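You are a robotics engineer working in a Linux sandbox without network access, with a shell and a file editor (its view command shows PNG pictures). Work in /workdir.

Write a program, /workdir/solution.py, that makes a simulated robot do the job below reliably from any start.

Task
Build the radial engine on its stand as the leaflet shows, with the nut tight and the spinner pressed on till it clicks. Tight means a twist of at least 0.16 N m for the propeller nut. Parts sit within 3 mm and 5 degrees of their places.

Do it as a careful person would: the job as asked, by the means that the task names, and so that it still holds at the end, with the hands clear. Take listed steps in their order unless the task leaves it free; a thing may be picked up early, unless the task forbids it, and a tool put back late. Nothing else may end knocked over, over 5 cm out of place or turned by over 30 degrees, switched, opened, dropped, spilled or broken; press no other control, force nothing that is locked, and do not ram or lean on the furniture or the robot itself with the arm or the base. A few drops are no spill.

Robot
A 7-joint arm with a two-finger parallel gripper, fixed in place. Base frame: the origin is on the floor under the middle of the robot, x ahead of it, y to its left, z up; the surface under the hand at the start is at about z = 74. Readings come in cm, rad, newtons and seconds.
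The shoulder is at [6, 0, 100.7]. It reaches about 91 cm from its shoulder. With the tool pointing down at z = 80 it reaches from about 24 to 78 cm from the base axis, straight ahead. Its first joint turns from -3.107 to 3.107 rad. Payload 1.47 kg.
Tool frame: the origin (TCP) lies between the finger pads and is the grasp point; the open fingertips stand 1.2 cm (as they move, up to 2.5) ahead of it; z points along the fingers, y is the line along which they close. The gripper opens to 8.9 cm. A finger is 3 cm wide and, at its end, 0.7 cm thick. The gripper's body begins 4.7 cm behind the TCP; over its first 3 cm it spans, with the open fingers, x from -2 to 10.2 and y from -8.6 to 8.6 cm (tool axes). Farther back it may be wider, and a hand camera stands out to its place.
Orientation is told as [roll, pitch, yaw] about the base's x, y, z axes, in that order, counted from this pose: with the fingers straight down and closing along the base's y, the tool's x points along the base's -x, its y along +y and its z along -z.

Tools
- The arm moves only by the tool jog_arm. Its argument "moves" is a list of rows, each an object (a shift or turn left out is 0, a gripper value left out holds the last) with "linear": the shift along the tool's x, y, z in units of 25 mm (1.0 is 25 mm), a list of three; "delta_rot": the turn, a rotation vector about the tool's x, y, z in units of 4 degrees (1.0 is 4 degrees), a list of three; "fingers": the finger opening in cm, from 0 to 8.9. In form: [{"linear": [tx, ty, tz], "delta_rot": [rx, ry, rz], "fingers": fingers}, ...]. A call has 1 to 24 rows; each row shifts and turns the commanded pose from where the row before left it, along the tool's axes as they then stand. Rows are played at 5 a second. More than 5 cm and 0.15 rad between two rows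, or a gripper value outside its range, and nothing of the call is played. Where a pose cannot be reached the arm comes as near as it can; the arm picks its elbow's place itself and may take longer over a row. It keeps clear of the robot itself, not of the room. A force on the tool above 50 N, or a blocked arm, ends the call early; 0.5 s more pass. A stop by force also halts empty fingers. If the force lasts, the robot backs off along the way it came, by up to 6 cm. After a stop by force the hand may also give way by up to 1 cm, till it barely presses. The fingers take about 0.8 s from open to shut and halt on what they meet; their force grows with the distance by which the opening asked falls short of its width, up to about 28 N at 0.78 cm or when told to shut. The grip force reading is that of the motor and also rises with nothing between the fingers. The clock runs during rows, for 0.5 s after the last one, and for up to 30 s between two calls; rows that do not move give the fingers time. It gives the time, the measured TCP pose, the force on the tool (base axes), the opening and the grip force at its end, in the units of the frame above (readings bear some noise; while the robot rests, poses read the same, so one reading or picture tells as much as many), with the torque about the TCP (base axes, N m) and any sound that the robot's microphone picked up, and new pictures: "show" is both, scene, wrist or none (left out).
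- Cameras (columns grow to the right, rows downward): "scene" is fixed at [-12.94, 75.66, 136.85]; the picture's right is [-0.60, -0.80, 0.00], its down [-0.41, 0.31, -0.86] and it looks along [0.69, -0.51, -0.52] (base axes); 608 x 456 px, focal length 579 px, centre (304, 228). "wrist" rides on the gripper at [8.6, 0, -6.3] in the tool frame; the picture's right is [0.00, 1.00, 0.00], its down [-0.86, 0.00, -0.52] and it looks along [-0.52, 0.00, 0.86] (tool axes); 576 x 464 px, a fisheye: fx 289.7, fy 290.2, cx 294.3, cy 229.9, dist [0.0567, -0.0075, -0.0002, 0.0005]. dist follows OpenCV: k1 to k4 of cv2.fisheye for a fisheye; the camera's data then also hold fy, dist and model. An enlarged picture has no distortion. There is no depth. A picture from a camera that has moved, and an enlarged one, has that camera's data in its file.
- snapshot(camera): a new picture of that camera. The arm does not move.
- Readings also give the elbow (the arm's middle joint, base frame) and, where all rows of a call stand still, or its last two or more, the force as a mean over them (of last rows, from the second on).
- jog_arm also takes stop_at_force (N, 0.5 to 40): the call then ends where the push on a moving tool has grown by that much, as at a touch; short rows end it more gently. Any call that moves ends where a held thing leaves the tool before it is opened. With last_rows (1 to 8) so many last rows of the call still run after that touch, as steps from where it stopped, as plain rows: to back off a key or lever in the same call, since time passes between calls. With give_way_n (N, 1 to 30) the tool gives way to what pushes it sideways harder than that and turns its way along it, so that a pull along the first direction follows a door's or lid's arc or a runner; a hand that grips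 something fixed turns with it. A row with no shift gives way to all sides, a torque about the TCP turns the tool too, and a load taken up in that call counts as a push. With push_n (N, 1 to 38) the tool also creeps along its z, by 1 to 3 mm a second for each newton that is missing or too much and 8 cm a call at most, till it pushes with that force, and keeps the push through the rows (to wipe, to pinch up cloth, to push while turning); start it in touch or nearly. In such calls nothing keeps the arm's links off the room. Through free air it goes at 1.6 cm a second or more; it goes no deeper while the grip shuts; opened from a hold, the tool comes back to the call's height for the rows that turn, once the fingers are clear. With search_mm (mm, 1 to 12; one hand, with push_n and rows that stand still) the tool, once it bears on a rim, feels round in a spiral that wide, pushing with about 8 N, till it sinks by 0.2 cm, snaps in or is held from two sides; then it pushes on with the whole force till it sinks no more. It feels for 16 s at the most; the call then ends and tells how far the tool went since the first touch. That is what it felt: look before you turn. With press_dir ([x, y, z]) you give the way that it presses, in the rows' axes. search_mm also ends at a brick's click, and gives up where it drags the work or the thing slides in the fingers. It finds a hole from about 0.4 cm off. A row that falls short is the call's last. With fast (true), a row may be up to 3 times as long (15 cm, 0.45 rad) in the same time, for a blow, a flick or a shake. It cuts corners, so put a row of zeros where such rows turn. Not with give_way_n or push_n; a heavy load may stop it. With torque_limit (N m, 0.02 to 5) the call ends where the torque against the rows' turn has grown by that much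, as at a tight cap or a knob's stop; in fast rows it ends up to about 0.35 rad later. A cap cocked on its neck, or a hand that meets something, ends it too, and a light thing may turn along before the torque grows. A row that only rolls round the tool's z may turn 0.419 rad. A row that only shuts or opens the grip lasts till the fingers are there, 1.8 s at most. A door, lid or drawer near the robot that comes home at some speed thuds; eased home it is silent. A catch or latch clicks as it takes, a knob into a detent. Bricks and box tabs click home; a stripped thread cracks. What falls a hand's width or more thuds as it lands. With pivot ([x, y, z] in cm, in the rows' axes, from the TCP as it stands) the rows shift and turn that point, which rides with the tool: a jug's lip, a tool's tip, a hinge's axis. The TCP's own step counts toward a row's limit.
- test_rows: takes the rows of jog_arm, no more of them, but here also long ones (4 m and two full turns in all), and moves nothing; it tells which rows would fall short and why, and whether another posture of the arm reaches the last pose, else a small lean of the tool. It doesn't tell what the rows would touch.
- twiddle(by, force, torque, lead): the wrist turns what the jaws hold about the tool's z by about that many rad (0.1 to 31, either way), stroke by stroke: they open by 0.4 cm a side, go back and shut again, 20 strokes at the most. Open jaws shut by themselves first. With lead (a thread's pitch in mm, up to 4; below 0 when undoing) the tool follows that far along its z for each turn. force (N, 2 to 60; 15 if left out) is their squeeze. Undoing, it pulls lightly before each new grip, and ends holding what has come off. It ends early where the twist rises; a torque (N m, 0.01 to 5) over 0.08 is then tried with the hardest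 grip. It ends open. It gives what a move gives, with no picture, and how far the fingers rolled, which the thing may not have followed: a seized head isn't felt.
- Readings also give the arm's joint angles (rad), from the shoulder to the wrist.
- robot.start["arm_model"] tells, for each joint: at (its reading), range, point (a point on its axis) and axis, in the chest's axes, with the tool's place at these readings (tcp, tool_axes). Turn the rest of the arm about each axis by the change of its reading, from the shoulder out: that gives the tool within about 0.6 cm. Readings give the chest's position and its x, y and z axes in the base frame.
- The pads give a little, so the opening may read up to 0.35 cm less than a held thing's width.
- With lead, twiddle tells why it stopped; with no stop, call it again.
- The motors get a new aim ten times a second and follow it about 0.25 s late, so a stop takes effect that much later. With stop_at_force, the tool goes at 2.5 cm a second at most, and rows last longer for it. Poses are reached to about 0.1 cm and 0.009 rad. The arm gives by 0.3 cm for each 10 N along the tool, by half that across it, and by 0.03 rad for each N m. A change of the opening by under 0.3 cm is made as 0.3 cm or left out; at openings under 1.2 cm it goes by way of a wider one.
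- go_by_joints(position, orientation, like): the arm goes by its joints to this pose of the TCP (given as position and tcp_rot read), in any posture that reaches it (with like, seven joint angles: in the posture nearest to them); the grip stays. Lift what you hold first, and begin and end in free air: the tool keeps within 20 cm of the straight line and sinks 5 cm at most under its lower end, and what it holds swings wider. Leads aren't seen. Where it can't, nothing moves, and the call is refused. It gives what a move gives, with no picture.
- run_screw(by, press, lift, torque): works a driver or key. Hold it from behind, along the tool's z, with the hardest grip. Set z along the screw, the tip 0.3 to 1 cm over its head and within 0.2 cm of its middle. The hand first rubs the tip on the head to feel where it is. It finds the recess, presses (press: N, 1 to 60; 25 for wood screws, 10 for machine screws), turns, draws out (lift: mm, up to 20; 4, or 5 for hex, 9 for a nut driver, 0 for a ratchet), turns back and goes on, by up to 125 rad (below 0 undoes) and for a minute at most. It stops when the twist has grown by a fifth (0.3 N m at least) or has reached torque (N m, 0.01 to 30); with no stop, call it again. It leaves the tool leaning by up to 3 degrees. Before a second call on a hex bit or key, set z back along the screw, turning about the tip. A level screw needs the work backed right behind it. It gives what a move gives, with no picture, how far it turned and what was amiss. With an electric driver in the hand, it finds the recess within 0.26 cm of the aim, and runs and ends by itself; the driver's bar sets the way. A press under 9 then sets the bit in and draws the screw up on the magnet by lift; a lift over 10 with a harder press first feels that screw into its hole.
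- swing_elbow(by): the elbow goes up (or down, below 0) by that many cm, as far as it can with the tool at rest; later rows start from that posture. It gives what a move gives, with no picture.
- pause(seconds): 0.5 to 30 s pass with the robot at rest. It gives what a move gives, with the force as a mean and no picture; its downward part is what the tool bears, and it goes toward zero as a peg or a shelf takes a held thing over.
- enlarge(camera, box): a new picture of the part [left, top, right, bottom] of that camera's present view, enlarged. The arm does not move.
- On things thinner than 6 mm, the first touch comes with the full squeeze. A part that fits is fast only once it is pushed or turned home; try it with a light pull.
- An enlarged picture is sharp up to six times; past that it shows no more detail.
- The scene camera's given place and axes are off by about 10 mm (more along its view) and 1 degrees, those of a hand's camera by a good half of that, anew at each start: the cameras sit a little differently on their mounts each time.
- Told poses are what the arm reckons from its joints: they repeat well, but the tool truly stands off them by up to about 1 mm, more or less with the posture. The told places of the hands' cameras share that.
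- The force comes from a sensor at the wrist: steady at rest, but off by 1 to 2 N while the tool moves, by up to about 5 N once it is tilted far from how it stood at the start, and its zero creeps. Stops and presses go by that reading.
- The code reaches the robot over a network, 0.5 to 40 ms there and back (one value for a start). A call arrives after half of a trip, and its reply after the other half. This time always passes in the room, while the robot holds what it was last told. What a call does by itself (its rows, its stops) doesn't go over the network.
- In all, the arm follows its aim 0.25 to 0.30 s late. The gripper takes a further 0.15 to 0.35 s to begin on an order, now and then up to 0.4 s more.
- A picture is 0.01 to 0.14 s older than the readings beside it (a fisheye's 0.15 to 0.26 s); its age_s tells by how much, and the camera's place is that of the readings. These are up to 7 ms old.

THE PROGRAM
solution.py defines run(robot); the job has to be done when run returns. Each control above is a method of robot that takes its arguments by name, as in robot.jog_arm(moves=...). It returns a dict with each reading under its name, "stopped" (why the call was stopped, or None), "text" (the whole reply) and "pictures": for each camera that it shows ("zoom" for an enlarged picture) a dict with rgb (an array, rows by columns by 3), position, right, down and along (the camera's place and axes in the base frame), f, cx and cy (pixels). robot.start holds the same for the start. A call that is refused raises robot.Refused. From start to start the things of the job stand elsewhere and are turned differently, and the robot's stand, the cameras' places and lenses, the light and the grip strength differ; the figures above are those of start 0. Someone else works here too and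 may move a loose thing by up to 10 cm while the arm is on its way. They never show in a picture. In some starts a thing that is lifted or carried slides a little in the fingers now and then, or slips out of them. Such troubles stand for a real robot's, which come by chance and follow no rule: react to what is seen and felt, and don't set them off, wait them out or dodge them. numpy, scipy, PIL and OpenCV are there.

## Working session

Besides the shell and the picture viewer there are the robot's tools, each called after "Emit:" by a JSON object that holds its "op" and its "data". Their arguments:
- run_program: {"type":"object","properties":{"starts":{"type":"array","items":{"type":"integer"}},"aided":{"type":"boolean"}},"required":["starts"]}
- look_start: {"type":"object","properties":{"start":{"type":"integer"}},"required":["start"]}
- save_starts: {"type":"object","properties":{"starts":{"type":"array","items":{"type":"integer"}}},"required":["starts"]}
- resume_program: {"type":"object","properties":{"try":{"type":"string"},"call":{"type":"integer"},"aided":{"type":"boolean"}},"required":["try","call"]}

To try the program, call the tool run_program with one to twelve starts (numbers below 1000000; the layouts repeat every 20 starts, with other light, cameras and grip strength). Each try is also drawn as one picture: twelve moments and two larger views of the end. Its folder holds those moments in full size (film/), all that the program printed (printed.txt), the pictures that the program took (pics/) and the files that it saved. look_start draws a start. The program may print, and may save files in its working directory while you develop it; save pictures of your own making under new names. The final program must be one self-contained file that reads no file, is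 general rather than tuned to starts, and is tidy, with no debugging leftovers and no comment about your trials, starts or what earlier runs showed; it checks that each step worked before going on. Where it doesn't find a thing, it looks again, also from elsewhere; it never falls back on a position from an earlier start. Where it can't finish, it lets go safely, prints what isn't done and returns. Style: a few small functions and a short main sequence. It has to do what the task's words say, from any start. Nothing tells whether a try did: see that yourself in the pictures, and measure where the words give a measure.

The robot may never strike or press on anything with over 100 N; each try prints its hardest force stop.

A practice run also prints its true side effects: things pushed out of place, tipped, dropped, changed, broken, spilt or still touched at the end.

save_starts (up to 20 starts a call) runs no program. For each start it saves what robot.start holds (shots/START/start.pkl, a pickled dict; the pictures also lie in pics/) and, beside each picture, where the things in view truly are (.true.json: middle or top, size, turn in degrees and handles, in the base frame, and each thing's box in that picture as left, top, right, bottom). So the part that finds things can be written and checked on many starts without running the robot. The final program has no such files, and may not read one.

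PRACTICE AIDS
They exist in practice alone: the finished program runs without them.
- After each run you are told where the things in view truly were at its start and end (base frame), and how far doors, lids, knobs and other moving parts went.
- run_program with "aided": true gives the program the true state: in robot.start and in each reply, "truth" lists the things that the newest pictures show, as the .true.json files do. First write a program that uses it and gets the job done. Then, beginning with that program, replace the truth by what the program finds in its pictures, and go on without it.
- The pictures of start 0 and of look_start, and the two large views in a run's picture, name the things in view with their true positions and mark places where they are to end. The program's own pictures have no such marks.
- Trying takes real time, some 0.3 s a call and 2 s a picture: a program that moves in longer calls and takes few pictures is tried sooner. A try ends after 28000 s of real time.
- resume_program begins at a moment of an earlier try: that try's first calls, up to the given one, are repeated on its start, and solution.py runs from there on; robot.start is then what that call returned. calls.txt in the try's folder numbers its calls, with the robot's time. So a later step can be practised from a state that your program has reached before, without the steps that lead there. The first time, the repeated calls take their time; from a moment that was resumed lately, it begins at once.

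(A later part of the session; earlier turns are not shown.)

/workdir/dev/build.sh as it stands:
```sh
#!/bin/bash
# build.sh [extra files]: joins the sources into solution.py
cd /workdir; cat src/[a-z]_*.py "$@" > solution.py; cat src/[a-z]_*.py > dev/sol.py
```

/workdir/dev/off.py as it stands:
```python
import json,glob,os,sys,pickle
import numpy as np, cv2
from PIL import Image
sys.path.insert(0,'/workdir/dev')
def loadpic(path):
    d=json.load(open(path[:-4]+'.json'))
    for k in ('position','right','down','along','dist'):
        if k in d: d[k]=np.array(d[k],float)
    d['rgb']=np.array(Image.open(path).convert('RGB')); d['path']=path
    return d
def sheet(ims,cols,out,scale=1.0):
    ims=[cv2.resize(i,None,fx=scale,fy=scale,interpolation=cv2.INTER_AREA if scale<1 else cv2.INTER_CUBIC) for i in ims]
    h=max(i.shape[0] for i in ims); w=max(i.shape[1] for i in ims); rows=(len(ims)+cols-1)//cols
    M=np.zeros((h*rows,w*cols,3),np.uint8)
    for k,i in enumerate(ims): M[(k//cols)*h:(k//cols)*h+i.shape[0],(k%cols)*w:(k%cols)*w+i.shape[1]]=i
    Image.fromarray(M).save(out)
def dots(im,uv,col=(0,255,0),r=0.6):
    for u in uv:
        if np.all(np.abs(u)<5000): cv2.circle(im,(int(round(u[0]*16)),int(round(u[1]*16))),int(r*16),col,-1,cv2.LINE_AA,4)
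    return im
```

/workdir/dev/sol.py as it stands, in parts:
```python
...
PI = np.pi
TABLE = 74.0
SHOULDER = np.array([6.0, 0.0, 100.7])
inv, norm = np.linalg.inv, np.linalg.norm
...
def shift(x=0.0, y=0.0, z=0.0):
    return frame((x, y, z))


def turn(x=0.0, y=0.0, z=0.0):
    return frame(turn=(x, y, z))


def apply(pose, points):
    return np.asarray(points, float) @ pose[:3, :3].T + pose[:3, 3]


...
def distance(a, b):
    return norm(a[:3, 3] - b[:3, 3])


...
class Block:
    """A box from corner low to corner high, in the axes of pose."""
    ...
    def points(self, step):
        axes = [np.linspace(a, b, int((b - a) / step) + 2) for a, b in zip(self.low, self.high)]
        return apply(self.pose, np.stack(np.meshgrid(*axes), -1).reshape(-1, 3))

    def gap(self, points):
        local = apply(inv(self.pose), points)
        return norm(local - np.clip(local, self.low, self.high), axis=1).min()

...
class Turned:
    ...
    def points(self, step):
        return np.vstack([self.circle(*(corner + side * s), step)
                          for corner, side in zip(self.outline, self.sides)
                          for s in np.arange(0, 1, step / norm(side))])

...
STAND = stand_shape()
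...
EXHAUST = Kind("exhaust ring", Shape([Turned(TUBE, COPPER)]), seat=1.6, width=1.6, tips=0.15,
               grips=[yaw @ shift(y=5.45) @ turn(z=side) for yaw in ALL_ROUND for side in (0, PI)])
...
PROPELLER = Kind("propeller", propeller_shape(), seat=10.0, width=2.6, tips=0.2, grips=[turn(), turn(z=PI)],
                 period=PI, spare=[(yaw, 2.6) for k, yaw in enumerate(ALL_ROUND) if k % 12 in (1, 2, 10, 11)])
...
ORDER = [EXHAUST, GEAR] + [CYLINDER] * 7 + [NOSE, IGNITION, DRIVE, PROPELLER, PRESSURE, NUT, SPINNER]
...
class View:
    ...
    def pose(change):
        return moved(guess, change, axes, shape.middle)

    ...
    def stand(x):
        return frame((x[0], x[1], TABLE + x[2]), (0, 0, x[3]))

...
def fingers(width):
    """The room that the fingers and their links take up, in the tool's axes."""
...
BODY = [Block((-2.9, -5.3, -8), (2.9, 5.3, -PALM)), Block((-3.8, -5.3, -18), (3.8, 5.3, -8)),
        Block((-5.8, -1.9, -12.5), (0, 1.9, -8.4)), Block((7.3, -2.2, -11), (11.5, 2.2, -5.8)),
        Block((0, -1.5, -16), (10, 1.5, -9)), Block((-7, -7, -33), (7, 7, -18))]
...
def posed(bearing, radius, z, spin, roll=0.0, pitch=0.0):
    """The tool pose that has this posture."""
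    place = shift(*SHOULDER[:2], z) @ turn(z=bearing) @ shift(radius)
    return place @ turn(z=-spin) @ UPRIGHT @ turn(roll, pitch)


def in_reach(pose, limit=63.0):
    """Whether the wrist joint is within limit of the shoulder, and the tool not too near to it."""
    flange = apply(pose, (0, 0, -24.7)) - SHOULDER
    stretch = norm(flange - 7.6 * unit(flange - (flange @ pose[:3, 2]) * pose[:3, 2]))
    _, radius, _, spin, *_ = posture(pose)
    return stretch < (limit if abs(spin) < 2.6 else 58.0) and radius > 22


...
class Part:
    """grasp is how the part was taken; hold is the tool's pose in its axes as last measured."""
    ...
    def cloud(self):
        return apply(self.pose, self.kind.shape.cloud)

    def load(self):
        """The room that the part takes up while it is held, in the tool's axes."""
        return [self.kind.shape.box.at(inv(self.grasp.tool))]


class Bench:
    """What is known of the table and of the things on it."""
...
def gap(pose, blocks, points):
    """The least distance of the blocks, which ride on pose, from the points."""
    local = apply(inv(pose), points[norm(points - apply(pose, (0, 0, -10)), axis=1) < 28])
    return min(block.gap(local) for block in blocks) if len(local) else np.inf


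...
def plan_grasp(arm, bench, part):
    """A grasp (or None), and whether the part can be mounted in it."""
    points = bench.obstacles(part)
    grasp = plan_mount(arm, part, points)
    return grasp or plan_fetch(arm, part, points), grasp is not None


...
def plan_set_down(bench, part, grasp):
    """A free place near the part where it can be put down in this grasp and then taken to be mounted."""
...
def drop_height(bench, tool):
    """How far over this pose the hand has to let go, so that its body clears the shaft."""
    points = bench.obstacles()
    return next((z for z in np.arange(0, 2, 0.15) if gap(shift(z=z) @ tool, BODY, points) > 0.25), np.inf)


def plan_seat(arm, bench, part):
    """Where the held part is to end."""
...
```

Emit:
{"op": "run_program", "data": {"starts": [67,68,69,70,71,72,73,74,75,76,77,78]}}

```text
start 67: the program ran to its end; ended at 1131 s after 586 calls; force stops 0; side effects: none; picture: runs/044_start67/film.png
truly, at the start (base frame, cm): exhaust ring middle [61.5, 29.4, 74.7], turned -126.0 degrees; cam gear middle [31.2, 31.3, 75.7], turned 65.0 degrees; nose case middle [51.0, 47.2, 75.5], turned 28.0 degrees; ignition ring middle [65.0, 10.0, 74.5], turned -80.0 degrees; drive washer middle [57.7, 42.6, 74.5], turned 131.0 degrees; two-blade propeller middle [23.2, 75.8, 74.6], turned 130.0 degrees; pressure washer middle [79.7, 33.0, 74.4], turned -78.0 degrees; engine cylinder middle [23.1, 57.2, 75.2], turned 68.0 degrees; engine cylinder middle [2.6, 62.2, 75.2], turned 129.0 degrees; engine cylinder middle [16.9, 70.3, 75.2], turned 117.0 degrees; engine cylinder middle [21.7, 40.3, 75.2], turned -40.0 degrees; engine cylinder middle [13.6, 50.0, 75.2], turned -123.0 degrees; engine cylinder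 middle [32.0, 56.5, 75.2], turned 62.0 degrees; engine cylinder middle [39.6, 63.2, 75.2], turned -56.0 degrees; propeller nut middle [44.1, 26.4, 74.5], turned 91.0 degrees; spinner middle [49.3, 23.9, 75.4], turned 73.0 degrees
truly, at the end (base frame, cm): exhaust ring middle [36.8, 43.7, 76.3], turned -84.0 degrees; nose case middle [36.7, 43.8, 81.5], turned 43.0 degrees; ignition ring middle [36.7, 43.8, 81.3], turned -41.0 degrees; drive washer middle [36.8, 43.8, 83.5], turned 146.0 degrees; two-blade propeller middle [36.7, 43.8, 84.6], turned 135.0 degrees; pressure washer middle [36.7, 43.9, 85.7], turned -47.0 degrees; engine cylinder middle [36.1, 49.6, 78.7], turned 96.0 degrees; engine cylinder middle [34.8, 38.4, 78.7], turned -109.0 degrees; engine cylinder middle [31.3, 41.9, 78.7], turned -161.0 degrees; engine cylinder middle [39.8, 38.9, 78.7], turned -58.0 degrees; engine cylinder middle [31.9, 46.9, 78.7], turned 148.0 degrees; engine cylinder middle [40.8, 47.9, 78.7], turned 45.0 degrees; engine cylinder middle [42.5, 43.2, 78.7], turned -6.0 degrees; propeller nut middle [36.8, 43.8, 86.7], turned 105.0 degrees; spinner middle [36.8, 43.8, 88.8], turned 103.0 degrees; crankcase stand middle [36.8, 43.8, 81.1], turned -45.0 degrees
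Trouble: stopped in row 7: the held thing left the tool; the commanded pose is now the measured one
The engine is built.

start 68: the program ran to its end; ended at 1061 s after 539 calls; force stops 0; side effects: none; picture: runs/044_start68/film.png
truly, at the start (base frame, cm): exhaust ring middle [44.0, -30.8, 74.7], turned -138.0 degrees; cam gear middle [60.8, -28.8, 75.7], turned 113.0 degrees; nose case middle [37.0, -49.6, 75.5], turned 168.0 degrees; ignition ring middle [24.5, -29.0, 74.5], turned -11.0 degrees; drive washer middle [42.6, -16.4, 74.5], turned 53.0 degrees; two-blade propeller middle [83.2, -5.3, 74.6], turned 153.0 degrees; pressure washer middle [14.2, -40.5, 74.4], turned 95.0 degrees; engine cylinder middle [76.6, -17.5, 75.2], turned -44.0 degrees; engine cylinder middle [57.0, -6.0, 75.2], turned -172.0 degrees; engine cylinder middle [44.8, -8.4, 75.2], turned -76.0 degrees; engine cylinder middle [64.4, -1.7, 75.2], turned -111.0 degrees; engine cylinder middle [72.3, 13.2, 75.2], turned -153.0 degrees; engine cylinder middle [87.9, 11.3, 75.2], turned -171.0 degrees; engine cylinder middle [60.5, 7.7, 75.2], turned 56.0 degrees; propeller nut middle [27.9, -37.7, 74.5], turned -117.0 degrees; spinner middle [24.8, -48.0, 75.4], turned -173.0 degrees
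truly, at the end (base frame, cm): exhaust ring middle [54.5, -19.1, 76.3], turned -137.0 degrees; nose case middle [54.5, -19.1, 81.5], turned -164.0 degrees; ignition ring middle [54.5, -19.1, 81.3], turned 19.0 degrees; drive washer middle [54.5, -19.1, 83.5], turned -37.0 degrees; two-blade propeller middle [54.4, -19.1, 84.6], turned -135.0 degrees; pressure washer middle [54.5, -19.1, 85.7], turned 154.0 degrees; engine cylinder middle [57.5, -14.2, 78.7], turned 58.0 degrees; engine cylinder middle [53.8, -24.8, 78.7], turned -96.0 degrees; engine cylinder middle [58.5, -23.2, 78.7], turned -45.0 degrees; engine cylinder middle [49.5, -22.1, 78.7], turned -148.0 degrees; engine cylinder middle [49.0, -17.2, 78.7], turned 161.0 degrees; engine cylinder middle [52.5, -13.6, 78.7], turned 109.0 degrees; engine cylinder middle [60.2, -18.4, 78.7], turned 6.0 degrees; propeller nut middle [54.4, -19.1, 86.7], turned -71.0 degrees; spinner middle [54.4, -19.1, 88.8], turned -128.0 degrees; crankcase stand middle [54.4, -19.1, 81.1], turned -135.0 degrees
The engine is built.

start 69: the program ran to its end; ended at 1045 s after 539 calls; force stops 0; side effects: none; picture: runs/044_start69/film.png
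truly, at the start (base frame, cm): exhaust ring middle [46.7, 40.1, 74.7], turned 45.0 degrees; cam gear middle [10.7, 52.2, 75.7], turned -18.0 degrees; nose case middle [42.3, 25.5, 75.5], turned 51.0 degrees; ignition ring middle [57.3, 33.4, 74.5], turned 72.0 degrees; drive washer middle [19.0, 38.0, 74.5], turned 24.0 degrees; two-blade propeller middle [26.5, 72.0, 74.6], turned -48.0 degrees; pressure washer middle [32.1, 25.7, 74.4], turned 24.0 degrees; engine cylinder middle [9.0, 61.1, 75.2], turned 43.0 degrees; engine cylinder middle [41.3, 58.6, 75.2], turned -93.0 degrees; engine cylinder middle [-0.8, 61.1, 75.2], turned 145.0 degrees; engine cylinder middle [3.8, 77.2, 75.2], turned 171.0 degrees; engine cylinder middle [20.9, 60.8, 75.2], turned -105.0 degrees; engine cylinder middle [12.2, 69.7, 75.2], turned 27.0 degrees; engine cylinder middle [16.0, 46.0, 75.2], turned -166.0 degrees; propeller nut middle [50.6, 29.7, 74.5], turned 37.0 degrees; spinner middle [48.3, 17.7, 75.4], turned -8.0 degrees
truly, at the end (base frame, cm): exhaust ring middle [29.7, 50.9, 76.3], turned 71.0 degrees; nose case middle [29.7, 50.9, 81.5], turned 82.0 degrees; ignition ring middle [29.7, 51.0, 81.3], turned 103.0 degrees; drive washer middle [29.7, 50.9, 83.5], turned 25.0 degrees; two-blade propeller middle [29.7, 50.9, 84.6], turned -45.0 degrees; pressure washer middle [29.8, 50.9, 85.7], turned 39.0 degrees; engine cylinder middle [33.8, 55.0, 78.7], turned 45.0 degrees; engine cylinder middle [35.5, 50.3, 78.7], turned -6.0 degrees; engine cylinder middle [24.3, 49.0, 78.7], turned -161.0 degrees; engine cylinder middle [27.8, 45.4, 78.7], turned -109.0 degrees; engine cylinder middle [24.8, 54.0, 78.7], turned 148.0 degrees; engine cylinder middle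 [32.8, 46.0, 78.7], turned -58.0 degrees; engine cylinder middle [29.1, 56.7, 78.7], turned 97.0 degrees; propeller nut middle [29.7, 50.9, 86.7], turned 67.0 degrees; spinner middle [29.7, 50.9, 88.8], turned 38.0 degrees; crankcase stand middle [29.7, 50.9, 81.1], turned -45.0 degrees
The engine is built.

start 70: the program ran to its end; ended at 1068 s after 557 calls; force stops 0; side effects: none; picture: runs/044_start70/film.png
truly, at the start (base frame, cm): exhaust ring middle [61.9, 41.3, 74.7], turned -30.0 degrees; cam gear middle [68.7, 26.7, 75.7], turned 105.0 degrees; nose case middle [78.0, 34.8, 75.5], turned 92.0 degrees; ignition ring middle [73.7, 17.0, 74.5], turned 104.0 degrees; drive washer middle [51.8, 20.7, 74.5], turned -119.0 degrees; two-blade propeller middle [38.5, 70.8, 74.6], turned 139.0 degrees; pressure washer middle [64.6, 15.9, 74.4], turned -104.0 degrees; engine cylinder middle [7.9, 69.8, 75.2], turned 137.0 degrees; engine cylinder middle [33.4, 57.7, 75.2], turned -177.0 degrees; engine cylinder middle [24.2, 72.5, 75.2], turned 96.0 degrees; engine cylinder middle [16.1, 59.8, 75.2], turned -94.0 degrees; engine cylinder middle [46.7, 30.6, 75.2], turned -103.0 degrees; engine cylinder middle [38.9, 39.4, 75.2], turned 157.0 degrees; engine cylinder middle [32.1, 66.8, 75.2], turned 25.0 degrees; propeller nut middle [47.0, 40.1, 74.5], turned 148.0 degrees; spinner middle [56.9, 30.0, 75.4], turned 48.0 degrees
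truly, at the end (base frame, cm): exhaust ring middle [43.9, 50.9, 76.3], turned -4.0 degrees; nose case middle [43.9, 50.9, 81.5], turned 122.0 degrees; ignition ring middle [43.9, 50.9, 81.3], turned 149.0 degrees; drive washer middle [43.9, 50.9, 83.5], turned -89.0 degrees; two-blade propeller middle [43.9, 50.9, 84.6], turned 135.0 degrees; pressure washer middle [43.9, 50.9, 85.7], turned -60.0 degrees; engine cylinder middle [38.4, 49.0, 78.7], turned -161.0 degrees; engine cylinder middle [38.9, 54.0, 78.7], turned 148.0 degrees; engine cylinder middle [48.0, 55.0, 78.7], turned 45.0 degrees; engine cylinder middle [42.0, 45.4, 78.7], turned -109.0 degrees; engine cylinder middle [46.9, 46.0, 78.7], turned -58.0 degrees; engine cylinder middle [43.2, 56.7, 78.7], turned 96.0 degrees; engine cylinder middle [49.6, 50.3, 78.7], turned -6.0 degrees; propeller nut middle [43.8, 50.9, 86.7], turned 178.0 degrees; spinner middle [43.8, 50.9, 88.8], turned 76.0 degrees; crankcase stand middle [43.8, 50.9, 81.1], turned -45.0 degrees
The engine is built.

start 71: the program ran to its end; ended at 1005 s after 518 calls; force stops 0; side effects: none; picture: runs/044_start71/film.png
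truly, at the start (base frame, cm): exhaust ring middle [66.6, 8.3, 74.7], turned -92.0 degrees; cam gear middle [45.0, 34.0, 75.7], turned -138.0 degrees; nose case middle [48.7, 2.1, 75.5], turned 6.0 degrees; ignition ring middle [65.7, -16.7, 74.5], turned -72.0 degrees; drive washer middle [41.4, 15.8, 74.5], turned -117.0 degrees; two-blade propeller middle [64.8, 49.2, 74.6], turned -97.0 degrees; pressure washer middle [57.2, 1.3, 74.4], turned -12.0 degrees; engine cylinder middle [40.4, 48.4, 75.2], turned 88.0 degrees; engine cylinder middle [51.4, 51.5, 75.2], turned 24.0 degrees; engine cylinder middle [53.0, 61.1, 75.2], turned 24.0 degrees; engine cylinder middle [42.0, 23.8, 75.2], turned -105.0 degrees; engine cylinder middle [72.2, 41.2, 75.2], turned -72.0 degrees; engine cylinder middle [44.9, 40.2, 75.2], turned 158.0 degrees; engine cylinder middle [54.7, 36.4, 75.2], turned -22.0 degrees; propeller nut middle [48.3, 15.0, 74.5], turned -178.0 degrees; spinner middle [57.9, -19.3, 75.4], turned 58.0 degrees
truly, at the end (base frame, cm): exhaust ring middle [57.1, 25.1, 76.3], turned -80.0 degrees; nose case middle [57.0, 25.0, 81.5], turned 22.0 degrees; ignition ring middle [57.0, 25.0, 81.3], turned -26.0 degrees; drive washer middle [57.0, 25.0, 83.5], turned -118.0 degrees; two-blade propeller middle [57.0, 25.0, 84.6], turned -90.0 degrees; pressure washer middle [57.0, 25.0, 85.7], turned 17.0 degrees; engine cylinder middle [51.8, 27.5, 78.7], turned 154.0 degrees; engine cylinder middle [60.6, 29.6, 78.7], turned 51.0 degrees; engine cylinder middle [51.8, 22.5, 78.7], turned -154.0 degrees; engine cylinder middle [55.7, 19.4, 78.7], turned -103.0 degrees; engine cylinder middle [62.8, 25.0, 78.7], turned 0.0 degrees; engine cylinder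 middle [55.7, 30.7, 78.7], turned 103.0 degrees; engine cylinder middle [60.6, 20.5, 78.7], turned -51.0 degrees; propeller nut middle [57.0, 25.0, 86.7], turned 91.0 degrees; spinner middle [57.0, 25.0, 88.8], turned 103.0 degrees; crankcase stand middle [57.0, 25.0, 81.1], turned -90.0 degrees
The engine is built.

start 72: the program ran to its end; ended at 1102 s after 540 calls; force stops 0; side effects: none; picture: runs/044_start72/film.png
truly, at the start (base frame, cm): exhaust ring middle [58.5, -2.2, 74.7], turned -26.0 degrees; cam gear middle [39.9, 9.7, 75.7], turned 161.0 degrees; nose case middle [51.8, -27.0, 75.5], turned -105.0 degrees; ignition ring middle [41.4, -14.8, 74.5], turned 142.0 degrees; drive washer middle [65.4, 11.2, 74.5], turned 114.0 degrees; two-blade propeller middle [66.7, 38.8, 74.6], turned -96.0 degrees; pressure washer middle [62.0, -19.5, 74.4], turned -121.0 degrees; engine cylinder middle [44.3, 2.1, 75.2], turned 149.0 degrees; engine cylinder middle [58.1, 58.0, 75.2], turned 110.0 degrees; engine cylinder middle [43.7, 38.5, 75.2], turned -156.0 degrees; engine cylinder middle [36.5, 48.0, 75.2], turned 57.0 degrees; engine cylinder middle [43.1, 25.6, 75.2], turned 173.0 degrees; engine cylinder middle [52.4, 37.3, 75.2], turned -83.0 degrees; engine cylinder middle [44.2, 53.6, 75.2], turned -75.0 degrees; propeller nut middle [58.0, -34.9, 74.5], turned 154.0 degrees; spinner middle [37.5, -0.2, 75.4], turned 15.0 degrees
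truly, at the end (base frame, cm): exhaust ring middle [52.0, 15.0, 76.3], turned 0.0 degrees; nose case middle [52.0, 15.0, 81.5], turned -45.0 degrees; ignition ring middle [52.0, 15.0, 81.3], turned -172.0 degrees; drive washer middle [52.0, 15.0, 83.5], turned 129.0 degrees; two-blade propeller middle [52.0, 15.0, 84.6], turned -90.0 degrees; pressure washer middle [52.0, 15.0, 85.7], turned -76.0 degrees; engine cylinder middle [46.8, 17.5, 78.7], turned 154.0 degrees; engine cylinder middle [46.8, 12.5, 78.7], turned -154.0 degrees; engine cylinder middle [55.6, 19.5, 78.7], turned 51.0 degrees; engine cylinder middle [57.8, 15.0, 78.7], turned 0.0 degrees; engine cylinder middle [50.7, 20.6, 78.7], turned 103.0 degrees; engine cylinder middle [55.6, 10.5, 78.7], turned -51.0 degrees; engine cylinder middle [50.7, 9.4, 78.7], turned -103.0 degrees; propeller nut middle [52.0, 15.0, 86.7], turned -162.0 degrees; spinner middle [52.0, 15.0, 88.8], turned 30.0 degrees; crankcase stand middle [52.0, 15.0, 81.1], turned -90.0 degrees
Trouble: the propeller was missed
The engine is built.

start 73: the program ran to its end; ended at 1180 s after 600 calls; force stops 0; side effects: none; picture: runs/044_start73/film.png
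truly, at the start (base frame, cm): exhaust ring middle [60.6, -2.3, 74.7], turned -84.0 degrees; cam gear middle [49.8, -20.8, 75.7], turned 178.0 degrees; nose case middle [45.3, -8.3, 75.5], turned 77.0 degrees; ignition ring middle [42.6, -18.4, 74.5], turned 69.0 degrees; drive washer middle [65.5, -22.9, 74.5], turned -149.0 degrees; two-blade propeller middle [57.7, 45.6, 74.6], turned -83.0 degrees; pressure washer middle [37.2, 3.9, 74.4], turned 131.0 degrees; engine cylinder middle [41.7, 25.2, 75.2], turned 77.0 degrees; engine cylinder middle [40.6, 56.7, 75.2], turned -76.0 degrees; engine cylinder middle [37.9, 44.4, 75.2], turned -101.0 degrees; engine cylinder middle [76.1, 41.7, 75.2], turned -13.0 degrees; engine cylinder middle [63.2, 20.7, 75.2], turned 157.0 degrees; engine cylinder middle [45.7, 45.3, 75.2], turned 127.0 degrees; engine cylinder middle [50.6, 53.8, 75.2], turned 94.0 degrees; propeller nut middle [44.7, -28.1, 74.5], turned -103.0 degrees; spinner middle [56.0, -15.1, 75.4], turned -111.0 degrees
truly, at the end (base frame, cm): exhaust ring middle [52.0, 15.0, 76.3], turned -61.0 degrees; nose case middle [52.0, 15.0, 81.5], turned 108.0 degrees; ignition ring middle [52.0, 15.0, 81.3], turned 117.0 degrees; drive washer middle [52.0, 15.0, 83.5], turned -104.0 degrees; two-blade propeller middle [52.0, 15.0, 84.6], turned -90.0 degrees; pressure washer middle [52.0, 15.0, 85.7], turned 145.0 degrees; engine cylinder middle [55.6, 19.6, 78.7], turned 51.0 degrees; engine cylinder middle [46.8, 12.5, 78.7], turned -154.0 degrees; engine cylinder middle [55.6, 10.5, 78.7], turned -51.0 degrees; engine cylinder middle [50.7, 9.4, 78.7], turned -103.0 degrees; engine cylinder middle [50.7, 20.7, 78.7], turned 103.0 degrees; engine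 cylinder middle [57.8, 15.0, 78.7], turned 0.0 degrees; engine cylinder middle [46.8, 17.5, 78.7], turned 154.0 degrees; propeller nut middle [52.0, 15.0, 86.7], turned -43.0 degrees; spinner middle [52.0, 15.0, 88.8], turned -80.0 degrees; crankcase stand middle [52.0, 15.0, 81.1], turned -90.0 degrees
Trouble: the cylinder does not sit right
The engine is built.

start 74: the program ran to its end; ended at 1236 s after 628 calls; force stops 0; side effects: none; picture: runs/044_start74/film.png
truly, at the start (base frame, cm): exhaust ring middle [72.3, -10.8, 74.7], turned -167.0 degrees; cam gear middle [73.2, 12.4, 75.7], turned 44.0 degrees; nose case middle [49.6, 11.1, 75.5], turned 5.0 degrees; ignition ring middle [64.5, -25.2, 74.5], turned 128.0 degrees; drive washer middle [54.1, -20.9, 74.5], turned -111.0 degrees; two-blade propeller middle [68.0, 43.0, 74.6], turned 89.0 degrees; pressure washer middle [51.8, -6.5, 74.4], turned 123.0 degrees; engine cylinder middle [71.4, 24.2, 75.2], turned 122.0 degrees; engine cylinder middle [51.8, 40.7, 75.2], turned 115.0 degrees; engine cylinder middle [49.9, 56.8, 75.2], turned -91.0 degrees; engine cylinder middle [52.7, 23.1, 75.2], turned -63.0 degrees; engine cylinder middle [46.0, 20.9, 75.2], turned -87.0 degrees; engine cylinder middle [77.2, 26.0, 75.2], turned 89.0 degrees; engine cylinder middle [61.0, 24.6, 75.2], turned 86.0 degrees; propeller nut middle [58.6, -36.0, 74.5], turned -128.0 degrees; spinner middle [52.0, -11.6, 75.4], turned 1.0 degrees
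truly, at the end (base frame, cm): exhaust ring middle [62.1, 10.0, 76.3], turned -142.0 degrees; nose case middle [62.0, 10.0, 81.5], turned 6.0 degrees; ignition ring middle [62.0, 10.0, 81.3], turned 157.0 degrees; drive washer middle [62.0, 10.0, 83.5], turned -80.0 degrees; two-blade propeller middle [62.0, 10.0, 84.6], turned 90.0 degrees; pressure washer middle [62.0, 10.1, 85.7], turned 136.0 degrees; engine cylinder middle [60.7, 15.7, 78.7], turned 103.0 degrees; engine cylinder middle [56.8, 12.5, 78.7], turned 154.0 degrees; engine cylinder middle [56.8, 7.5, 78.7], turned -154.0 degrees; engine cylinder middle [65.6, 5.5, 78.7], turned -51.0 degrees; engine cylinder middle [60.7, 4.4, 78.7], turned -103.0 degrees; engine cylinder middle [67.8, 10.0, 78.7], turned 0.0 degrees; engine cylinder middle [65.6, 14.5, 78.7], turned 51.0 degrees; propeller nut middle [62.0, 10.0, 86.7], turned -83.0 degrees; spinner middle [62.0, 10.0, 88.8], turned 32.0 degrees; crankcase stand middle [62.0, 10.0, 81.1], turned -90.0 degrees
Trouble: stopped in row 7: the held thing left the tool; the commanded pose is now the measured one
Trouble: stopped in row 5: the held thing left the tool; the commanded pose is now the measured one
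The engine is built.

start 75: the program ran to its end; ended at 1280 s after 646 calls; force stops 0; side effects: none; picture: runs/044_start75/film.png
truly, at the start (base frame, cm): exhaust ring middle [56.3, 4.3, 74.7], turned -89.0 degrees; cam gear middle [50.9, 31.8, 75.7], turned -159.0 degrees; nose case middle [37.5, -2.6, 75.5], turned 92.0 degrees; ignition ring middle [39.9, -18.1, 74.5], turned -32.0 degrees; drive washer middle [51.0, -7.3, 74.5], turned -57.0 degrees; two-blade propeller middle [60.8, 44.6, 74.6], turned -88.0 degrees; pressure washer middle [67.8, -1.2, 74.4], turned 127.0 degrees; engine cylinder middle [66.9, 31.9, 75.2], turned 73.0 degrees; engine cylinder middle [67.5, 54.0, 75.2], turned 16.0 degrees; engine cylinder middle [57.8, 63.9, 75.2], turned 91.0 degrees; engine cylinder middle [43.9, 61.3, 75.2], turned 90.0 degrees; engine cylinder middle [37.9, 18.9, 75.2], turned 132.0 degrees; engine cylinder middle [41.8, 48.6, 75.2], turned 62.0 degrees; engine cylinder middle [42.3, 28.2, 75.2], turned 82.0 degrees; propeller nut middle [66.1, 16.2, 74.5], turned -155.0 degrees; spinner middle [38.1, 4.8, 75.4], turned 170.0 degrees
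truly, at the end (base frame, cm): exhaust ring middle [51.9, 19.9, 76.3], turned -50.0 degrees; nose case middle [52.0, 20.0, 81.5], turned 120.0 degrees; ignition ring middle [52.0, 19.9, 81.3], turned 13.0 degrees; drive washer middle [52.0, 20.0, 83.5], turned -27.0 degrees; two-blade propeller middle [52.0, 20.0, 84.6], turned -90.0 degrees; pressure washer middle [52.0, 20.0, 85.7], turned -111.0 degrees; engine cylinder middle [55.6, 24.5, 78.7], turned 51.0 degrees; engine cylinder middle [50.7, 14.4, 78.7], turned -103.0 degrees; engine cylinder middle [46.8, 17.5, 78.7], turned -154.0 degrees; engine cylinder middle [46.8, 22.5, 78.7], turned 154.0 degrees; engine cylinder middle [50.7, 25.6, 78.7], turned 103.0 degrees; engine cylinder middle [55.6, 15.5, 78.7], turned -51.0 degrees; engine cylinder middle [57.8, 20.0, 78.7], turned 0.0 degrees; propeller nut middle [52.0, 20.0, 86.7], turned -140.0 degrees; spinner middle [52.0, 20.0, 88.8], turned -175.0 degrees; crankcase stand middle [52.0, 20.0, 81.1], turned -90.0 degrees
Trouble: the exhaust ring was missed
Trouble: the cylinder sticks
The engine is built.

start 76: the program ran to its end; ended at 956 s after 485 calls; force stops 0; side effects: none; picture: runs/044_start76/film.png
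truly, at the start (base frame, cm): exhaust ring middle [60.1, 19.8, 74.7], turned -45.0 degrees; cam gear middle [47.5, 13.8, 75.7], turned -153.0 degrees; nose case middle [70.4, 12.1, 75.5], turned 139.0 degrees; ignition ring middle [62.8, 1.5, 74.5], turned 166.0 degrees; drive washer middle [50.4, 7.0, 74.5], turned -132.0 degrees; two-blade propeller middle [33.2, 53.7, 74.6], turned -45.0 degrees; pressure washer middle [57.6, 7.5, 74.4], turned -155.0 degrees; engine cylinder middle [20.2, 34.5, 75.2], turned 15.0 degrees; engine cylinder middle [14.7, 50.7, 75.2], turned -49.0 degrees; engine cylinder middle [24.1, 52.5, 75.2], turned -8.0 degrees; engine cylinder middle [33.4, 37.8, 75.2], turned 78.0 degrees; engine cylinder middle [40.3, 16.5, 75.2], turned 55.0 degrees; engine cylinder middle [31.0, 67.5, 75.2], turned 9.0 degrees; engine cylinder middle [30.2, 24.6, 75.2], turned 167.0 degrees; propeller nut middle [70.1, 26.1, 74.5], turned 149.0 degrees; spinner middle [70.7, -1.4, 75.4], turned -55.0 degrees
truly, at the end (base frame, cm): exhaust ring middle [43.8, 29.7, 76.3], turned -29.0 degrees; nose case middle [43.9, 29.7, 81.5], turned 167.0 degrees; ignition ring middle [43.9, 29.7, 81.3], turned -164.0 degrees; drive washer middle [43.9, 29.7, 83.5], turned -102.0 degrees; two-blade propeller middle [43.9, 29.7, 84.6], turned -45.0 degrees; pressure washer middle [43.9, 29.8, 85.7], turned -125.0 degrees; engine cylinder middle [49.6, 29.1, 78.7], turned -6.0 degrees; engine cylinder middle [42.0, 24.2, 78.7], turned -109.0 degrees; engine cylinder middle [46.9, 24.8, 78.7], turned -58.0 degrees; engine cylinder middle [47.9, 33.8, 78.7], turned 45.0 degrees; engine cylinder middle [43.2, 35.4, 78.7], turned 96.0 degrees; engine cylinder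 middle [38.4, 27.8, 78.7], turned -161.0 degrees; engine cylinder middle [38.9, 32.8, 78.7], turned 148.0 degrees; propeller nut middle [43.8, 29.7, 86.7], turned 164.0 degrees; spinner middle [43.8, 29.7, 88.8], turned -11.0 degrees; crankcase stand middle [43.8, 29.7, 81.1], turned -45.0 degrees
The engine is built.

start 77: the program ran to its end; ended at 1306 s after 653 calls; force stops 0; side effects: none; picture: runs/044_start77/film.png
truly, at the start (base frame, cm): exhaust ring middle [48.9, 31.2, 74.7], turned -31.0 degrees; cam gear middle [39.6, 24.1, 75.7], turned -167.0 degrees; nose case middle [41.1, 14.1, 75.5], turned 57.0 degrees; ignition ring middle [66.1, 22.8, 74.5], turned 165.0 degrees; drive washer middle [31.3, 23.4, 74.5], turned -152.0 degrees; two-blade propeller middle [22.9, 65.4, 74.6], turned -49.0 degrees; pressure washer middle [51.1, 10.3, 74.4], turned 65.0 degrees; engine cylinder middle [4.8, 72.1, 75.2], turned 125.0 degrees; engine cylinder middle [13.2, 42.3, 75.2], turned -72.0 degrees; engine cylinder middle [18.4, 51.9, 75.2], turned -59.0 degrees; engine cylinder middle [-4.3, 72.0, 75.2], turned -83.0 degrees; engine cylinder middle [23.7, 55.8, 75.2], turned -51.0 degrees; engine cylinder middle [26.8, 79.8, 75.2], turned 176.0 degrees; engine cylinder middle [4.3, 57.6, 75.2], turned 126.0 degrees; propeller nut middle [56.4, 18.8, 74.5], turned 100.0 degrees; spinner middle [45.1, 47.0, 75.4], turned 37.0 degrees
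truly, at the end (base frame, cm): exhaust ring middle [30.4, 43.1, 76.3], turned 17.0 degrees; nose case middle [30.3, 43.1, 81.5], turned 101.0 degrees; ignition ring middle [30.3, 43.2, 81.3], turned -150.0 degrees; drive washer middle [30.3, 43.1, 83.5], turned -137.0 degrees; two-blade propeller middle [30.3, 43.1, 84.6], turned -44.0 degrees; pressure washer middle [30.4, 43.1, 85.7], turned 122.0 degrees; engine cylinder middle [24.8, 41.3, 78.7], turned -161.0 degrees; engine cylinder middle [34.4, 47.2, 78.7], turned 45.0 degrees; engine cylinder middle [33.3, 38.2, 78.7], turned -58.0 degrees; engine cylinder middle [28.3, 37.7, 78.7], turned -110.0 degrees; engine cylinder middle [36.1, 42.5, 78.7], turned -7.0 degrees; engine cylinder middle [25.4, 46.2, 78.7], turned 147.0 degrees; engine cylinder middle [29.7, 48.9, 78.7], turned 96.0 degrees; propeller nut middle [30.3, 43.1, 86.7], turned 148.0 degrees; spinner middle [30.3, 43.1, 88.8], turned 50.0 degrees; crankcase stand middle [30.3, 43.1, 81.1], turned -45.0 degrees
Trouble: the cylinder has slid in the fingers
Trouble: the cylinder has slid in the fingers
The engine is built.

start 78: the program ran to its end; ended at 1076 s after 535 calls; force stops 0; side effects: none; picture: runs/044_start78/film.png
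truly, at the start (base frame, cm): exhaust ring middle [49.9, -1.2, 74.7], turned -80.0 degrees; cam gear middle [59.3, 9.9, 75.7], turned -21.0 degrees; nose case middle [35.7, -6.9, 75.5], turned -60.0 degrees; ignition ring middle [60.0, -14.4, 74.5], turned 6.0 degrees; drive washer middle [42.0, -21.1, 74.5], turned -160.0 degrees; two-blade propeller middle [60.3, 32.7, 74.6], turned -97.0 degrees; pressure washer middle [68.3, -15.1, 74.4], turned -172.0 degrees; engine cylinder middle [34.2, 17.8, 75.2], turned -24.0 degrees; engine cylinder middle [37.0, 40.0, 75.2], turned -59.0 degrees; engine cylinder middle [44.2, 49.9, 75.2], turned -69.0 degrees; engine cylinder middle [37.9, 57.5, 75.2], turned -114.0 degrees; engine cylinder middle [30.4, 44.8, 75.2], turned -89.0 degrees; engine cylinder middle [45.8, 31.8, 75.2], turned -65.0 degrees; engine cylinder middle [50.5, 42.9, 75.2], turned 100.0 degrees; propeller nut middle [56.1, -30.0, 74.5], turned 163.0 degrees; spinner middle [50.8, -16.4, 75.4], turned -157.0 degrees
truly, at the end (base frame, cm): exhaust ring middle [47.1, 15.1, 76.3], turned -53.0 degrees; nose case middle [47.0, 15.0, 81.5], turned 12.0 degrees; ignition ring middle [47.0, 15.1, 81.3], turned 36.0 degrees; drive washer middle [47.0, 15.0, 83.5], turned -114.0 degrees; two-blade propeller middle [47.0, 15.0, 84.6], turned -90.0 degrees; pressure washer middle [47.1, 15.0, 85.7], turned -128.0 degrees; engine cylinder middle [52.8, 15.0, 78.7], turned 0.0 degrees; engine cylinder middle [45.7, 9.4, 78.7], turned -103.0 degrees; engine cylinder middle [41.8, 12.5, 78.7], turned -154.0 degrees; engine cylinder middle [41.8, 17.5, 78.7], turned 154.0 degrees; engine cylinder middle [50.6, 19.5, 78.7], turned 51.0 degrees; engine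 cylinder middle [50.6, 10.5, 78.7], turned -51.0 degrees; engine cylinder middle [45.7, 20.7, 78.7], turned 103.0 degrees; propeller nut middle [47.0, 15.0, 86.7], turned -143.0 degrees; spinner middle [47.0, 15.0, 88.8], turned -113.0 degrees; leaflet middle [76.8, 10.1, 87.3], turned -90.0 degrees
Trouble: no nose case where it was expected
The engine is built.
```

```bash
cd /workdir/dev && head -20 fits.py && cat > t22.py <<'EOF'
from fits import *
K={k.name:k for k in ORDER}
def layouts():
    L={}
    for d in sorted(glob.glob('/workdir/runs/04[13]_*')):
        n=int(d.split('start')[1])%20
        P=[]
        with open(d+'/points.pkl','rb') as f: p=pickle.load(f)
        if n in (16,): continue
        b=Bench(p['bearing']); b.front,b.stand=p['front'],p['stand']; b.leaflet=Block(*p['leaflet'][:2],pose=p['leaflet'][2]); b.loose=[Part(K[a],c) for a,c in p['loose']]
        L[n]=b
    return L
if __name__=='__main__':
  for n,b in sorted(layouts().items()):
    F=inv(b.front); C=[p.cloud()[:,:2] for p in b.loose]+[apply(b.stand,STAND.cloud)[:,:2]]
    g=min(cKDTree(a).query(c)[0].min() for a,c in combinations(C,2))
    gs=min(cKDTree(C[-1]).query(c)[0].min() for c in C[:-1])
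    foot=b.leaflet.points(0.5); foot=foot[foot[:,2]<TABLE+1][:,:2]
    gl=min(cKDTree(foot).query(c)[0].min() for c in C[:-1])
    R=[norm(p.pose[:2,3]-SHOULDER[:2]) for p in b.loose]
    S=apply(F,b.stand[:3,3]); P=np.array([apply(F,p.pose[:3,3]) for p in b.loose])
    print(n,f'gap {g:.1f} stand {gs:.1f} leaflet {gl:.1f} R {min(R):.0f}-{max(R):.0f} {b.loose[np.argmax(R)].kind.name[:6]} standR {norm(b.stand[:2,3]-SHOULDER[:2]):.0f} depth {S[0]:.0f} parts depth {P[:,0].min():.0f}-{P[:,0].max():.0f} side {P[:,1].min()-S[1]:.0f}..{P[:,1].max()-S[1]:.0f} leaflet',(apply(F,b.leaflet.pose[:3,3])-S)[:2].round(0),'shoulder',(apply(F,SHOULDER)-S)[:2].round(0))
EOF
python t22.py | cut -c1-200
```

```text
from off import *
from sol import *
np.set_printoptions(suppress=True,linewidth=200,precision=2)
SH={k.name:k.shape for k in ORDER}; SH['stand']=STAND
def records(run):
    d=glob.glob(f'/workdir/runs/{run}*')[0]; out=[]
    with open(d+'/fits.pkl','rb') as f:
        while True:
            try: r=pickle.load(f)
            except EOFError: break
            r['dir']=d; out.append(r)
    pics=sorted(glob.glob(d+'/pics/*zoom.png'),key=lambda p:int(os.path.basename(p).split('_')[0]))
    keys=sorted({r['pic'] for r in out}); pics=pics[-len(keys):] if len(pics)>=len(keys) else pics
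    every=sorted(glob.glob(d+'/pics/*.png'),key=lambda p:int(os.path.basename(p).split('_')[0])); every=[p for p in every if not os.path.basename(p).startswith('000_')]
    off=len(every)-max(r.get('npic',0) for r in out) if out and 'npic' in out[0] and 'restore(robot, ' in open(d+'/solution.py').read().split('def run(robot)')[-1] else 0
    for r in out: r['path']=every[r['npic']-1+off] if 'npic' in r else pics[keys.index(r['pic'])]
    return out
def view_of(r): return View(loadpic(r['path']),r['mount'])
def scr(r): return [b.at(r['tool']) for b in fingers(r['width'])]
def draw(r,pose=None,v=None,label=''):
0 gap 2.3 stand 3.8 leaflet 4.5 R 35-79 cylind standR 50 depth 19 parts depth 6-32 side -39..42 leaflet [20.  6.] shoulder [-46. -20.]
1 gap 2.4 stand 2.4 leaflet 3.4 R 27-70 propel standR 38 depth 19 parts depth 6-45 side -35..40 leaflet [23.  4.] shoulder [-38.   4.]
2 gap 2.7 stand 3.6 leaflet 4.4 R 36-82 cylind standR 52 depth 19 parts depth 6-32 side -44..42 leaflet [20. -4.] shoulder [-46. -25.]
3 gap 3.5 stand 5.8 leaflet 3.7 R 38-80 propel standR 51 depth 19 parts depth 5-34 side -48..38 leaflet [21.  6.] shoulder [-48. -19.]
4 gap 2.5 stand 5.0 leaflet 9.9 R 40-79 cylind standR 59 depth 19 parts depth 2-32 side -39..44 leaflet [19.  6.] shoulder [-56. -20.]
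5 gap 2.2 stand 3.4 leaflet 2.9 R 35-85 cylind standR 50 depth 19 parts depth 7-46 side -37..38 leaflet [21. -9.] shoulder [-46. -20.]
6 gap 2.3 stand 3.8 leaflet 2.8 R 41-82 cylind standR 52 depth 19 parts depth 4-39 side -42..40 leaflet [21.  2.] shoulder [-51. -10.]
7 gap 3.0 stand 4.4 leaflet 4.9 R 40-80 pressu standR 54 depth 19 parts depth 6-41 side -44..37 leaflet [23.  2.] shoulder [-53.  -9.]
8 gap 2.6 stand 3.3 leaflet 5.3 R 35-84 cylind standR 52 depth 19 parts depth 5-34 side -44..46 leaflet [24. -0.] shoulder [-48. -21.]
9 gap 3.2 stand 4.6 leaflet 3.3 R 37-77 cylind standR 56 depth 19 parts depth 2-33 side -37..37 leaflet [21. -6.] shoulder [-53. -19.]
10 gap 2.8 stand 2.8 leaflet 5.3 R 51-80 nose c standR 64 depth 19 parts depth 3-31 side -45..39 leaflet [17. 12.] shoulder [-63.  -9.]
11 gap 3.0 stand 3.0 leaflet 4.1 R 39-78 cylind standR 57 depth 19 parts depth 3-34 side -44..36 leaflet [22.  5.] shoulder [-51. -25.]
12 gap 3.5 stand 4.6 leaflet 4.4 R 32-78 cylind standR 48 depth 19 parts depth 3-33 side -50..43 leaflet [23. -5.] shoulder [-46. -15.]
13 gap 3.2 stand 4.0 leaflet 4.1 R 32-81 cylind standR 48 depth 19 parts depth 5-43 side -43..42 leaflet [20. -2.] shoulder [-46. -15.]
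14 gap 2.3 stand 2.3 leaflet 4.1 R 45-76 cylind standR 57 depth 19 parts depth 4-34 side -46..47 leaflet [23.  5.] shoulder [-56. -10.]
15 gap 2.5 stand 3.5 leaflet 2.4 R 32-81 cylind standR 50 depth 19 parts depth 5-35 side -38..43 leaflet [20. -8.] shoulder [-46. -20.]
17 gap 3.6 stand 4.1 leaflet 5.3 R 35-83 cylind standR 50 depth 19 parts depth 6-42 side -41..44 leaflet [23. -5.] shoulder [-48. -14.]
18 gap 2.9 stand 4.0 leaflet 3.2 R 31-66 cylind standR 44 depth 19 parts depth 3-40 side -45..43 leaflet [20. -5.] shoulder [-41. -15.]
19 gap 2.0 stand 4.0 leaflet 4.7 R 35-79 propel standR 55 depth 19 parts depth 1-37 side -49..41 leaflet [20.  6.] shoulder [-53. -14.]
```

```bash
cd /workdir/dev && cat > t23.py <<'EOF'
from t22 import *
import time, copy
L=layouts()
def tab(b): 
    T=b.front.copy(); T[:3,3]=b.stand[:3,3]; return T
POS={}
for b in L.values():
    for p in b.loose: POS.setdefault(p.kind.name,[]).append(apply(inv(tab(b)),p.pose[:3,3])[:2])
def synth(seed):
    rng=np.random.default_rng(seed); s=list(L.values())[seed%len(L)]
    b=Bench(s.bearing); b.front,b.stand,b.leaflet=s.front,s.stand,s.leaflet
    foot=b.leaflet.points(0.5); foot=foot[foot[:,2]<TABLE+1][:,:2]; C=[foot,apply(b.stand,STAND.cloud)[:,:2]]
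    for k in [PROPELLER,EXHAUST]+[k for k in ORDER if k not in (PROPELLER,EXHAUST)]:
        tree=cKDTree(np.vstack(C))
        for _ in range(5000):
            xy=POS[k.name][rng.integers(len(POS[k.name]))]+rng.normal(0,2.5,2)
            yaw=PI/2+rng.uniform(-0.2,0.2) if k is PROPELLER else rng.uniform(-PI,PI)
            pose=tab(b)@shift(*xy)@turn(z=yaw); pose[2,3]=TABLE; c=apply(pose,k.shape.cloud)
            loc=apply(inv(b.leaflet.pose),pose[:3,3])
            if tree.query(c[:,:2])[0].min()>2.2 and 28<norm(pose[:2,3]-SHOULDER[:2])<84 and apply(inv(b.front),c)[:,0].min()>0.5 and not(abs(loc[1])<23 and loc[0]>0): break
        C.append(c[:,:2]); b.loose.append(Part(k,pose))
    return b
class A: pass
def sim(b):
    arm=A(); arm.aim=posed(b.bearing,50,105,1.5); notes=[]
    for kind in ORDER:
        parts = sorted(b.loose, key=lambda part: distance(part.pose, b.stand))
        part = next((part for part in parts if part.kind is kind and plan_grasp(arm, b, part)[0]), None)
        if part is None:
            p=[p for p in b.loose if p.kind is kind][0]; cl=p.cloud()
            near=sorted((cKDTree(q.cloud()).query(cl)[0].min().round(1),q.kind.name) for q in b.loose+b.built if q is not p)[:1]
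            return notes+[f'FAIL no grasp {kind.name} R {norm(p.pose[:2,3]-SHOULDER[:2]):.0f} stand {distance(p.pose,b.stand):.0f} leaflet {b.leaflet.gap(cl):.1f} {near}']
        for i in range(3):
            grasp,direct=plan_grasp(arm,b,part)
            if grasp is None: return notes+[f'FAIL second {kind.name}']
            try: place=None if direct else plan_set_down(b,part,grasp)
            except Trouble as e: return notes+[f'FAIL {e} R {norm(part.pose[:2,3]-SHOULDER[:2]):.0f}']
            b.loose.remove(part); part.grasp,part.hold=grasp,grasp.tool; arm.aim=part.pose@grasp.tool
            if direct: break
            notes.append(kind.name[:4]); part.pose=place; b.loose.append(part); arm.aim=part.pose@grasp.tool
        part.pose=plan_seat(arm,b,part); tool=part.pose@grasp.tool; arm.aim=tool
        dh=drop_height(b,tool)
        if not in_reach(tool,64.5) or dh>1.2: notes.append(f'SEAT {kind.name} {dh}')
        pts=np.vstack([p.cloud() for p in b.loose]+[np.zeros((1,3))])
        g=gap(shift(z=min(dh,2))@tool,BODY+fingers(grasp.width+0.5),pts)
        if g<0.3: notes.append(f'NEAR {kind.name} {g:.1f}')
        b.built.append(part)
    return notes
if __name__=='__main__':
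  for seed in range(int(sys.argv[1]),int(sys.argv[2])):
    t=time.time(); r=sim(synth(seed)); print(seed,f'{time.time()-t:.0f}s',*r,flush=True)
EOF
(timeout 560 python t23.py 0 200 > /tmp/s1.txt 2>&1 & timeout 560 python t23.py 200 400 > /tmp/s2.txt 2>&1; wait); cat /tmp/s1.txt /tmp/s2.txt | wc -l; cat /tmp/s1.txt /tmp/s2.txt | grep -E "FAIL|SEAT|NEAR|Error" | sed 's/np.float64//' | cut -c1-170 | head -50
```

```text
400
0 3s SEAT cam gear 1.3499999999999999 cyli cyli cyli prop
1 2s SEAT cam gear 1.3499999999999999 cyli prop prop
2 2s SEAT cam gear 1.3499999999999999 cyli cyli prop
3 2s SEAT cam gear 1.3499999999999999 cyli prop pres
4 2s SEAT cam gear 1.3499999999999999 cyli cyli cyli nose prop
5 2s SEAT cam gear 1.3499999999999999 cyli cyli
6 2s SEAT cam gear 1.3499999999999999 cyli cyli cyli driv prop
7 14s SEAT cam gear 1.3499999999999999 cyli cyli cyli igni driv prop pres FAIL no grasp spinner R 64 stand 11 leaflet 15.0 [((3.0), 'cylinder')]
8 2s SEAT cam gear 1.3499999999999999 cyli cyli cyli cyli prop
9 2s SEAT cam gear 1.3499999999999999 cyli cyli
10 4s SEAT cam gear 1.3499999999999999 cyli FAIL no grasp cylinder R 83 stand 36 leaflet 4.5 [((10.9), 'propeller')]
11 2s SEAT cam gear 1.3499999999999999 cyli cyli nose driv prop
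12 3s SEAT cam gear 1.3499999999999999 cyli prop spin
13 2s SEAT cam gear 1.3499999999999999 cyli cyli
14 2s SEAT cam gear 1.3499999999999999 cyli cyli
15 5s SEAT cam gear 1.3499999999999999 cyli cyli cyli igni prop pres prop
16 2s SEAT cam gear 1.3499999999999999 cyli cyli prop
17 2s SEAT cam gear 1.3499999999999999 prop
18 2s SEAT cam gear 1.3499999999999999 cyli cyli
19 3s SEAT cam gear 1.3499999999999999 cyli cyli prop
20 2s SEAT cam gear 1.3499999999999999 cyli cyli cyli cyli cyli prop spin
21 2s SEAT cam gear 1.3499999999999999 cyli cyli cyli prop
22 2s SEAT cam gear 1.3499999999999999 cyli spin
23 2s SEAT cam gear 1.3499999999999999 cyli igni driv prop pres prop
24 2s SEAT cam gear 1.3499999999999999 cyli
25 2s SEAT cam gear 1.3499999999999999 cyli cyli prop
26 2s SEAT cam gear 1.3499999999999999 cyli cyli cyli pres
27 2s SEAT cam gear 1.3499999999999999 cyli cyli cyli cyli prop pres
28 2s SEAT cam gear 1.3499999999999999 cyli cyli
29 2s SEAT cam gear 1.3499999999999999 cyli cyli
30 2s SEAT cam gear 1.3499999999999999 cyli cyli igni prop prop spin
31 2s SEAT cam gear 1.3499999999999999 cyli prop
32 4s SEAT cam gear 1.3499999999999999 cyli
33 2s SEAT cam gear 1.3499999999999999 cyli
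34 2s SEAT cam gear 1.3499999999999999 cyli cyli cyli cyli prop pres
35 2s SEAT cam gear 1.3499999999999999 cyli cyli prop
36 11s SEAT cam gear 1.3499999999999999 cyli prop
37 2s SEAT cam gear 1.3499999999999999 cyli cyli
38 2s SEAT cam gear 1.3499999999999999 cyli cyli prop
39 2s SEAT cam gear 1.3499999999999999 cyli cyli cyli prop
40 2s SEAT cam gear 1.3499999999999999 cyli cyli cyli cyli cyli
41 2s SEAT cam gear 1.3499999999999999 cyli cyli
42 2s SEAT cam gear 1.3499999999999999 cyli cyli
43 2s SEAT cam gear 1.3499999999999999 cyli cyli prop
44 2s SEAT cam gear 1.3499999999999999 cyli cyli cyli prop
45 2s cam  SEAT cam gear 1.3499999999999999 cyli cyli cyli cyli cyli nose prop
46 2s SEAT cam gear 1.3499999999999999 cyli cyli cyli prop prop
47 5s SEAT cam gear 1.3499999999999999 cyli cyli cyli cyli prop
48 2s SEAT cam gear 1.3499999999999999 cyli cyli prop pres
49 6s SEAT cam gear 1.3499999999999999 cyli cyli cyli nose prop prop
```

```bash
cd /workdir/dev && cat /tmp/s1.txt /tmp/s2.txt | sed 's/SEAT cam gear 1.3[0-9]*//; s/np.float64//' | grep -E "FAIL|SEAT|NEAR|Error" | sed -E 's/ (cyli|prop|nose|driv|igni|pres|spin|exha|cam ) / /g; s/ (cyli|prop|nose|driv|igni|pres|spin|exha|cam ) / /g;s/ (cyli|prop|nose|driv|igni|pres|spin|exha|cam ) / /g' | cut -c1-150 | head -70
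```

```text
7 14s  FAIL no grasp spinner R 64 stand 11 leaflet 15.0 [((3.0), 'cylinder')]
10 4s  FAIL no grasp cylinder R 83 stand 36 leaflet 4.5 [((10.9), 'propeller')]
89 3s  FAIL no grasp cylinder R 83 stand 35 leaflet 8.6 [((22.1), 'propeller')]
256 4s  FAIL no grasp cylinder R 79 stand 32 leaflet 2.4 [((16.2), 'propeller')]
298 2s  FAIL no grasp propeller R 80 stand 34 leaflet 3.8 [((18.0), 'cylinder')]
```

```bash
cd /workdir && bash dev/build.sh dev/debug.py
```

```text
(no output)
```

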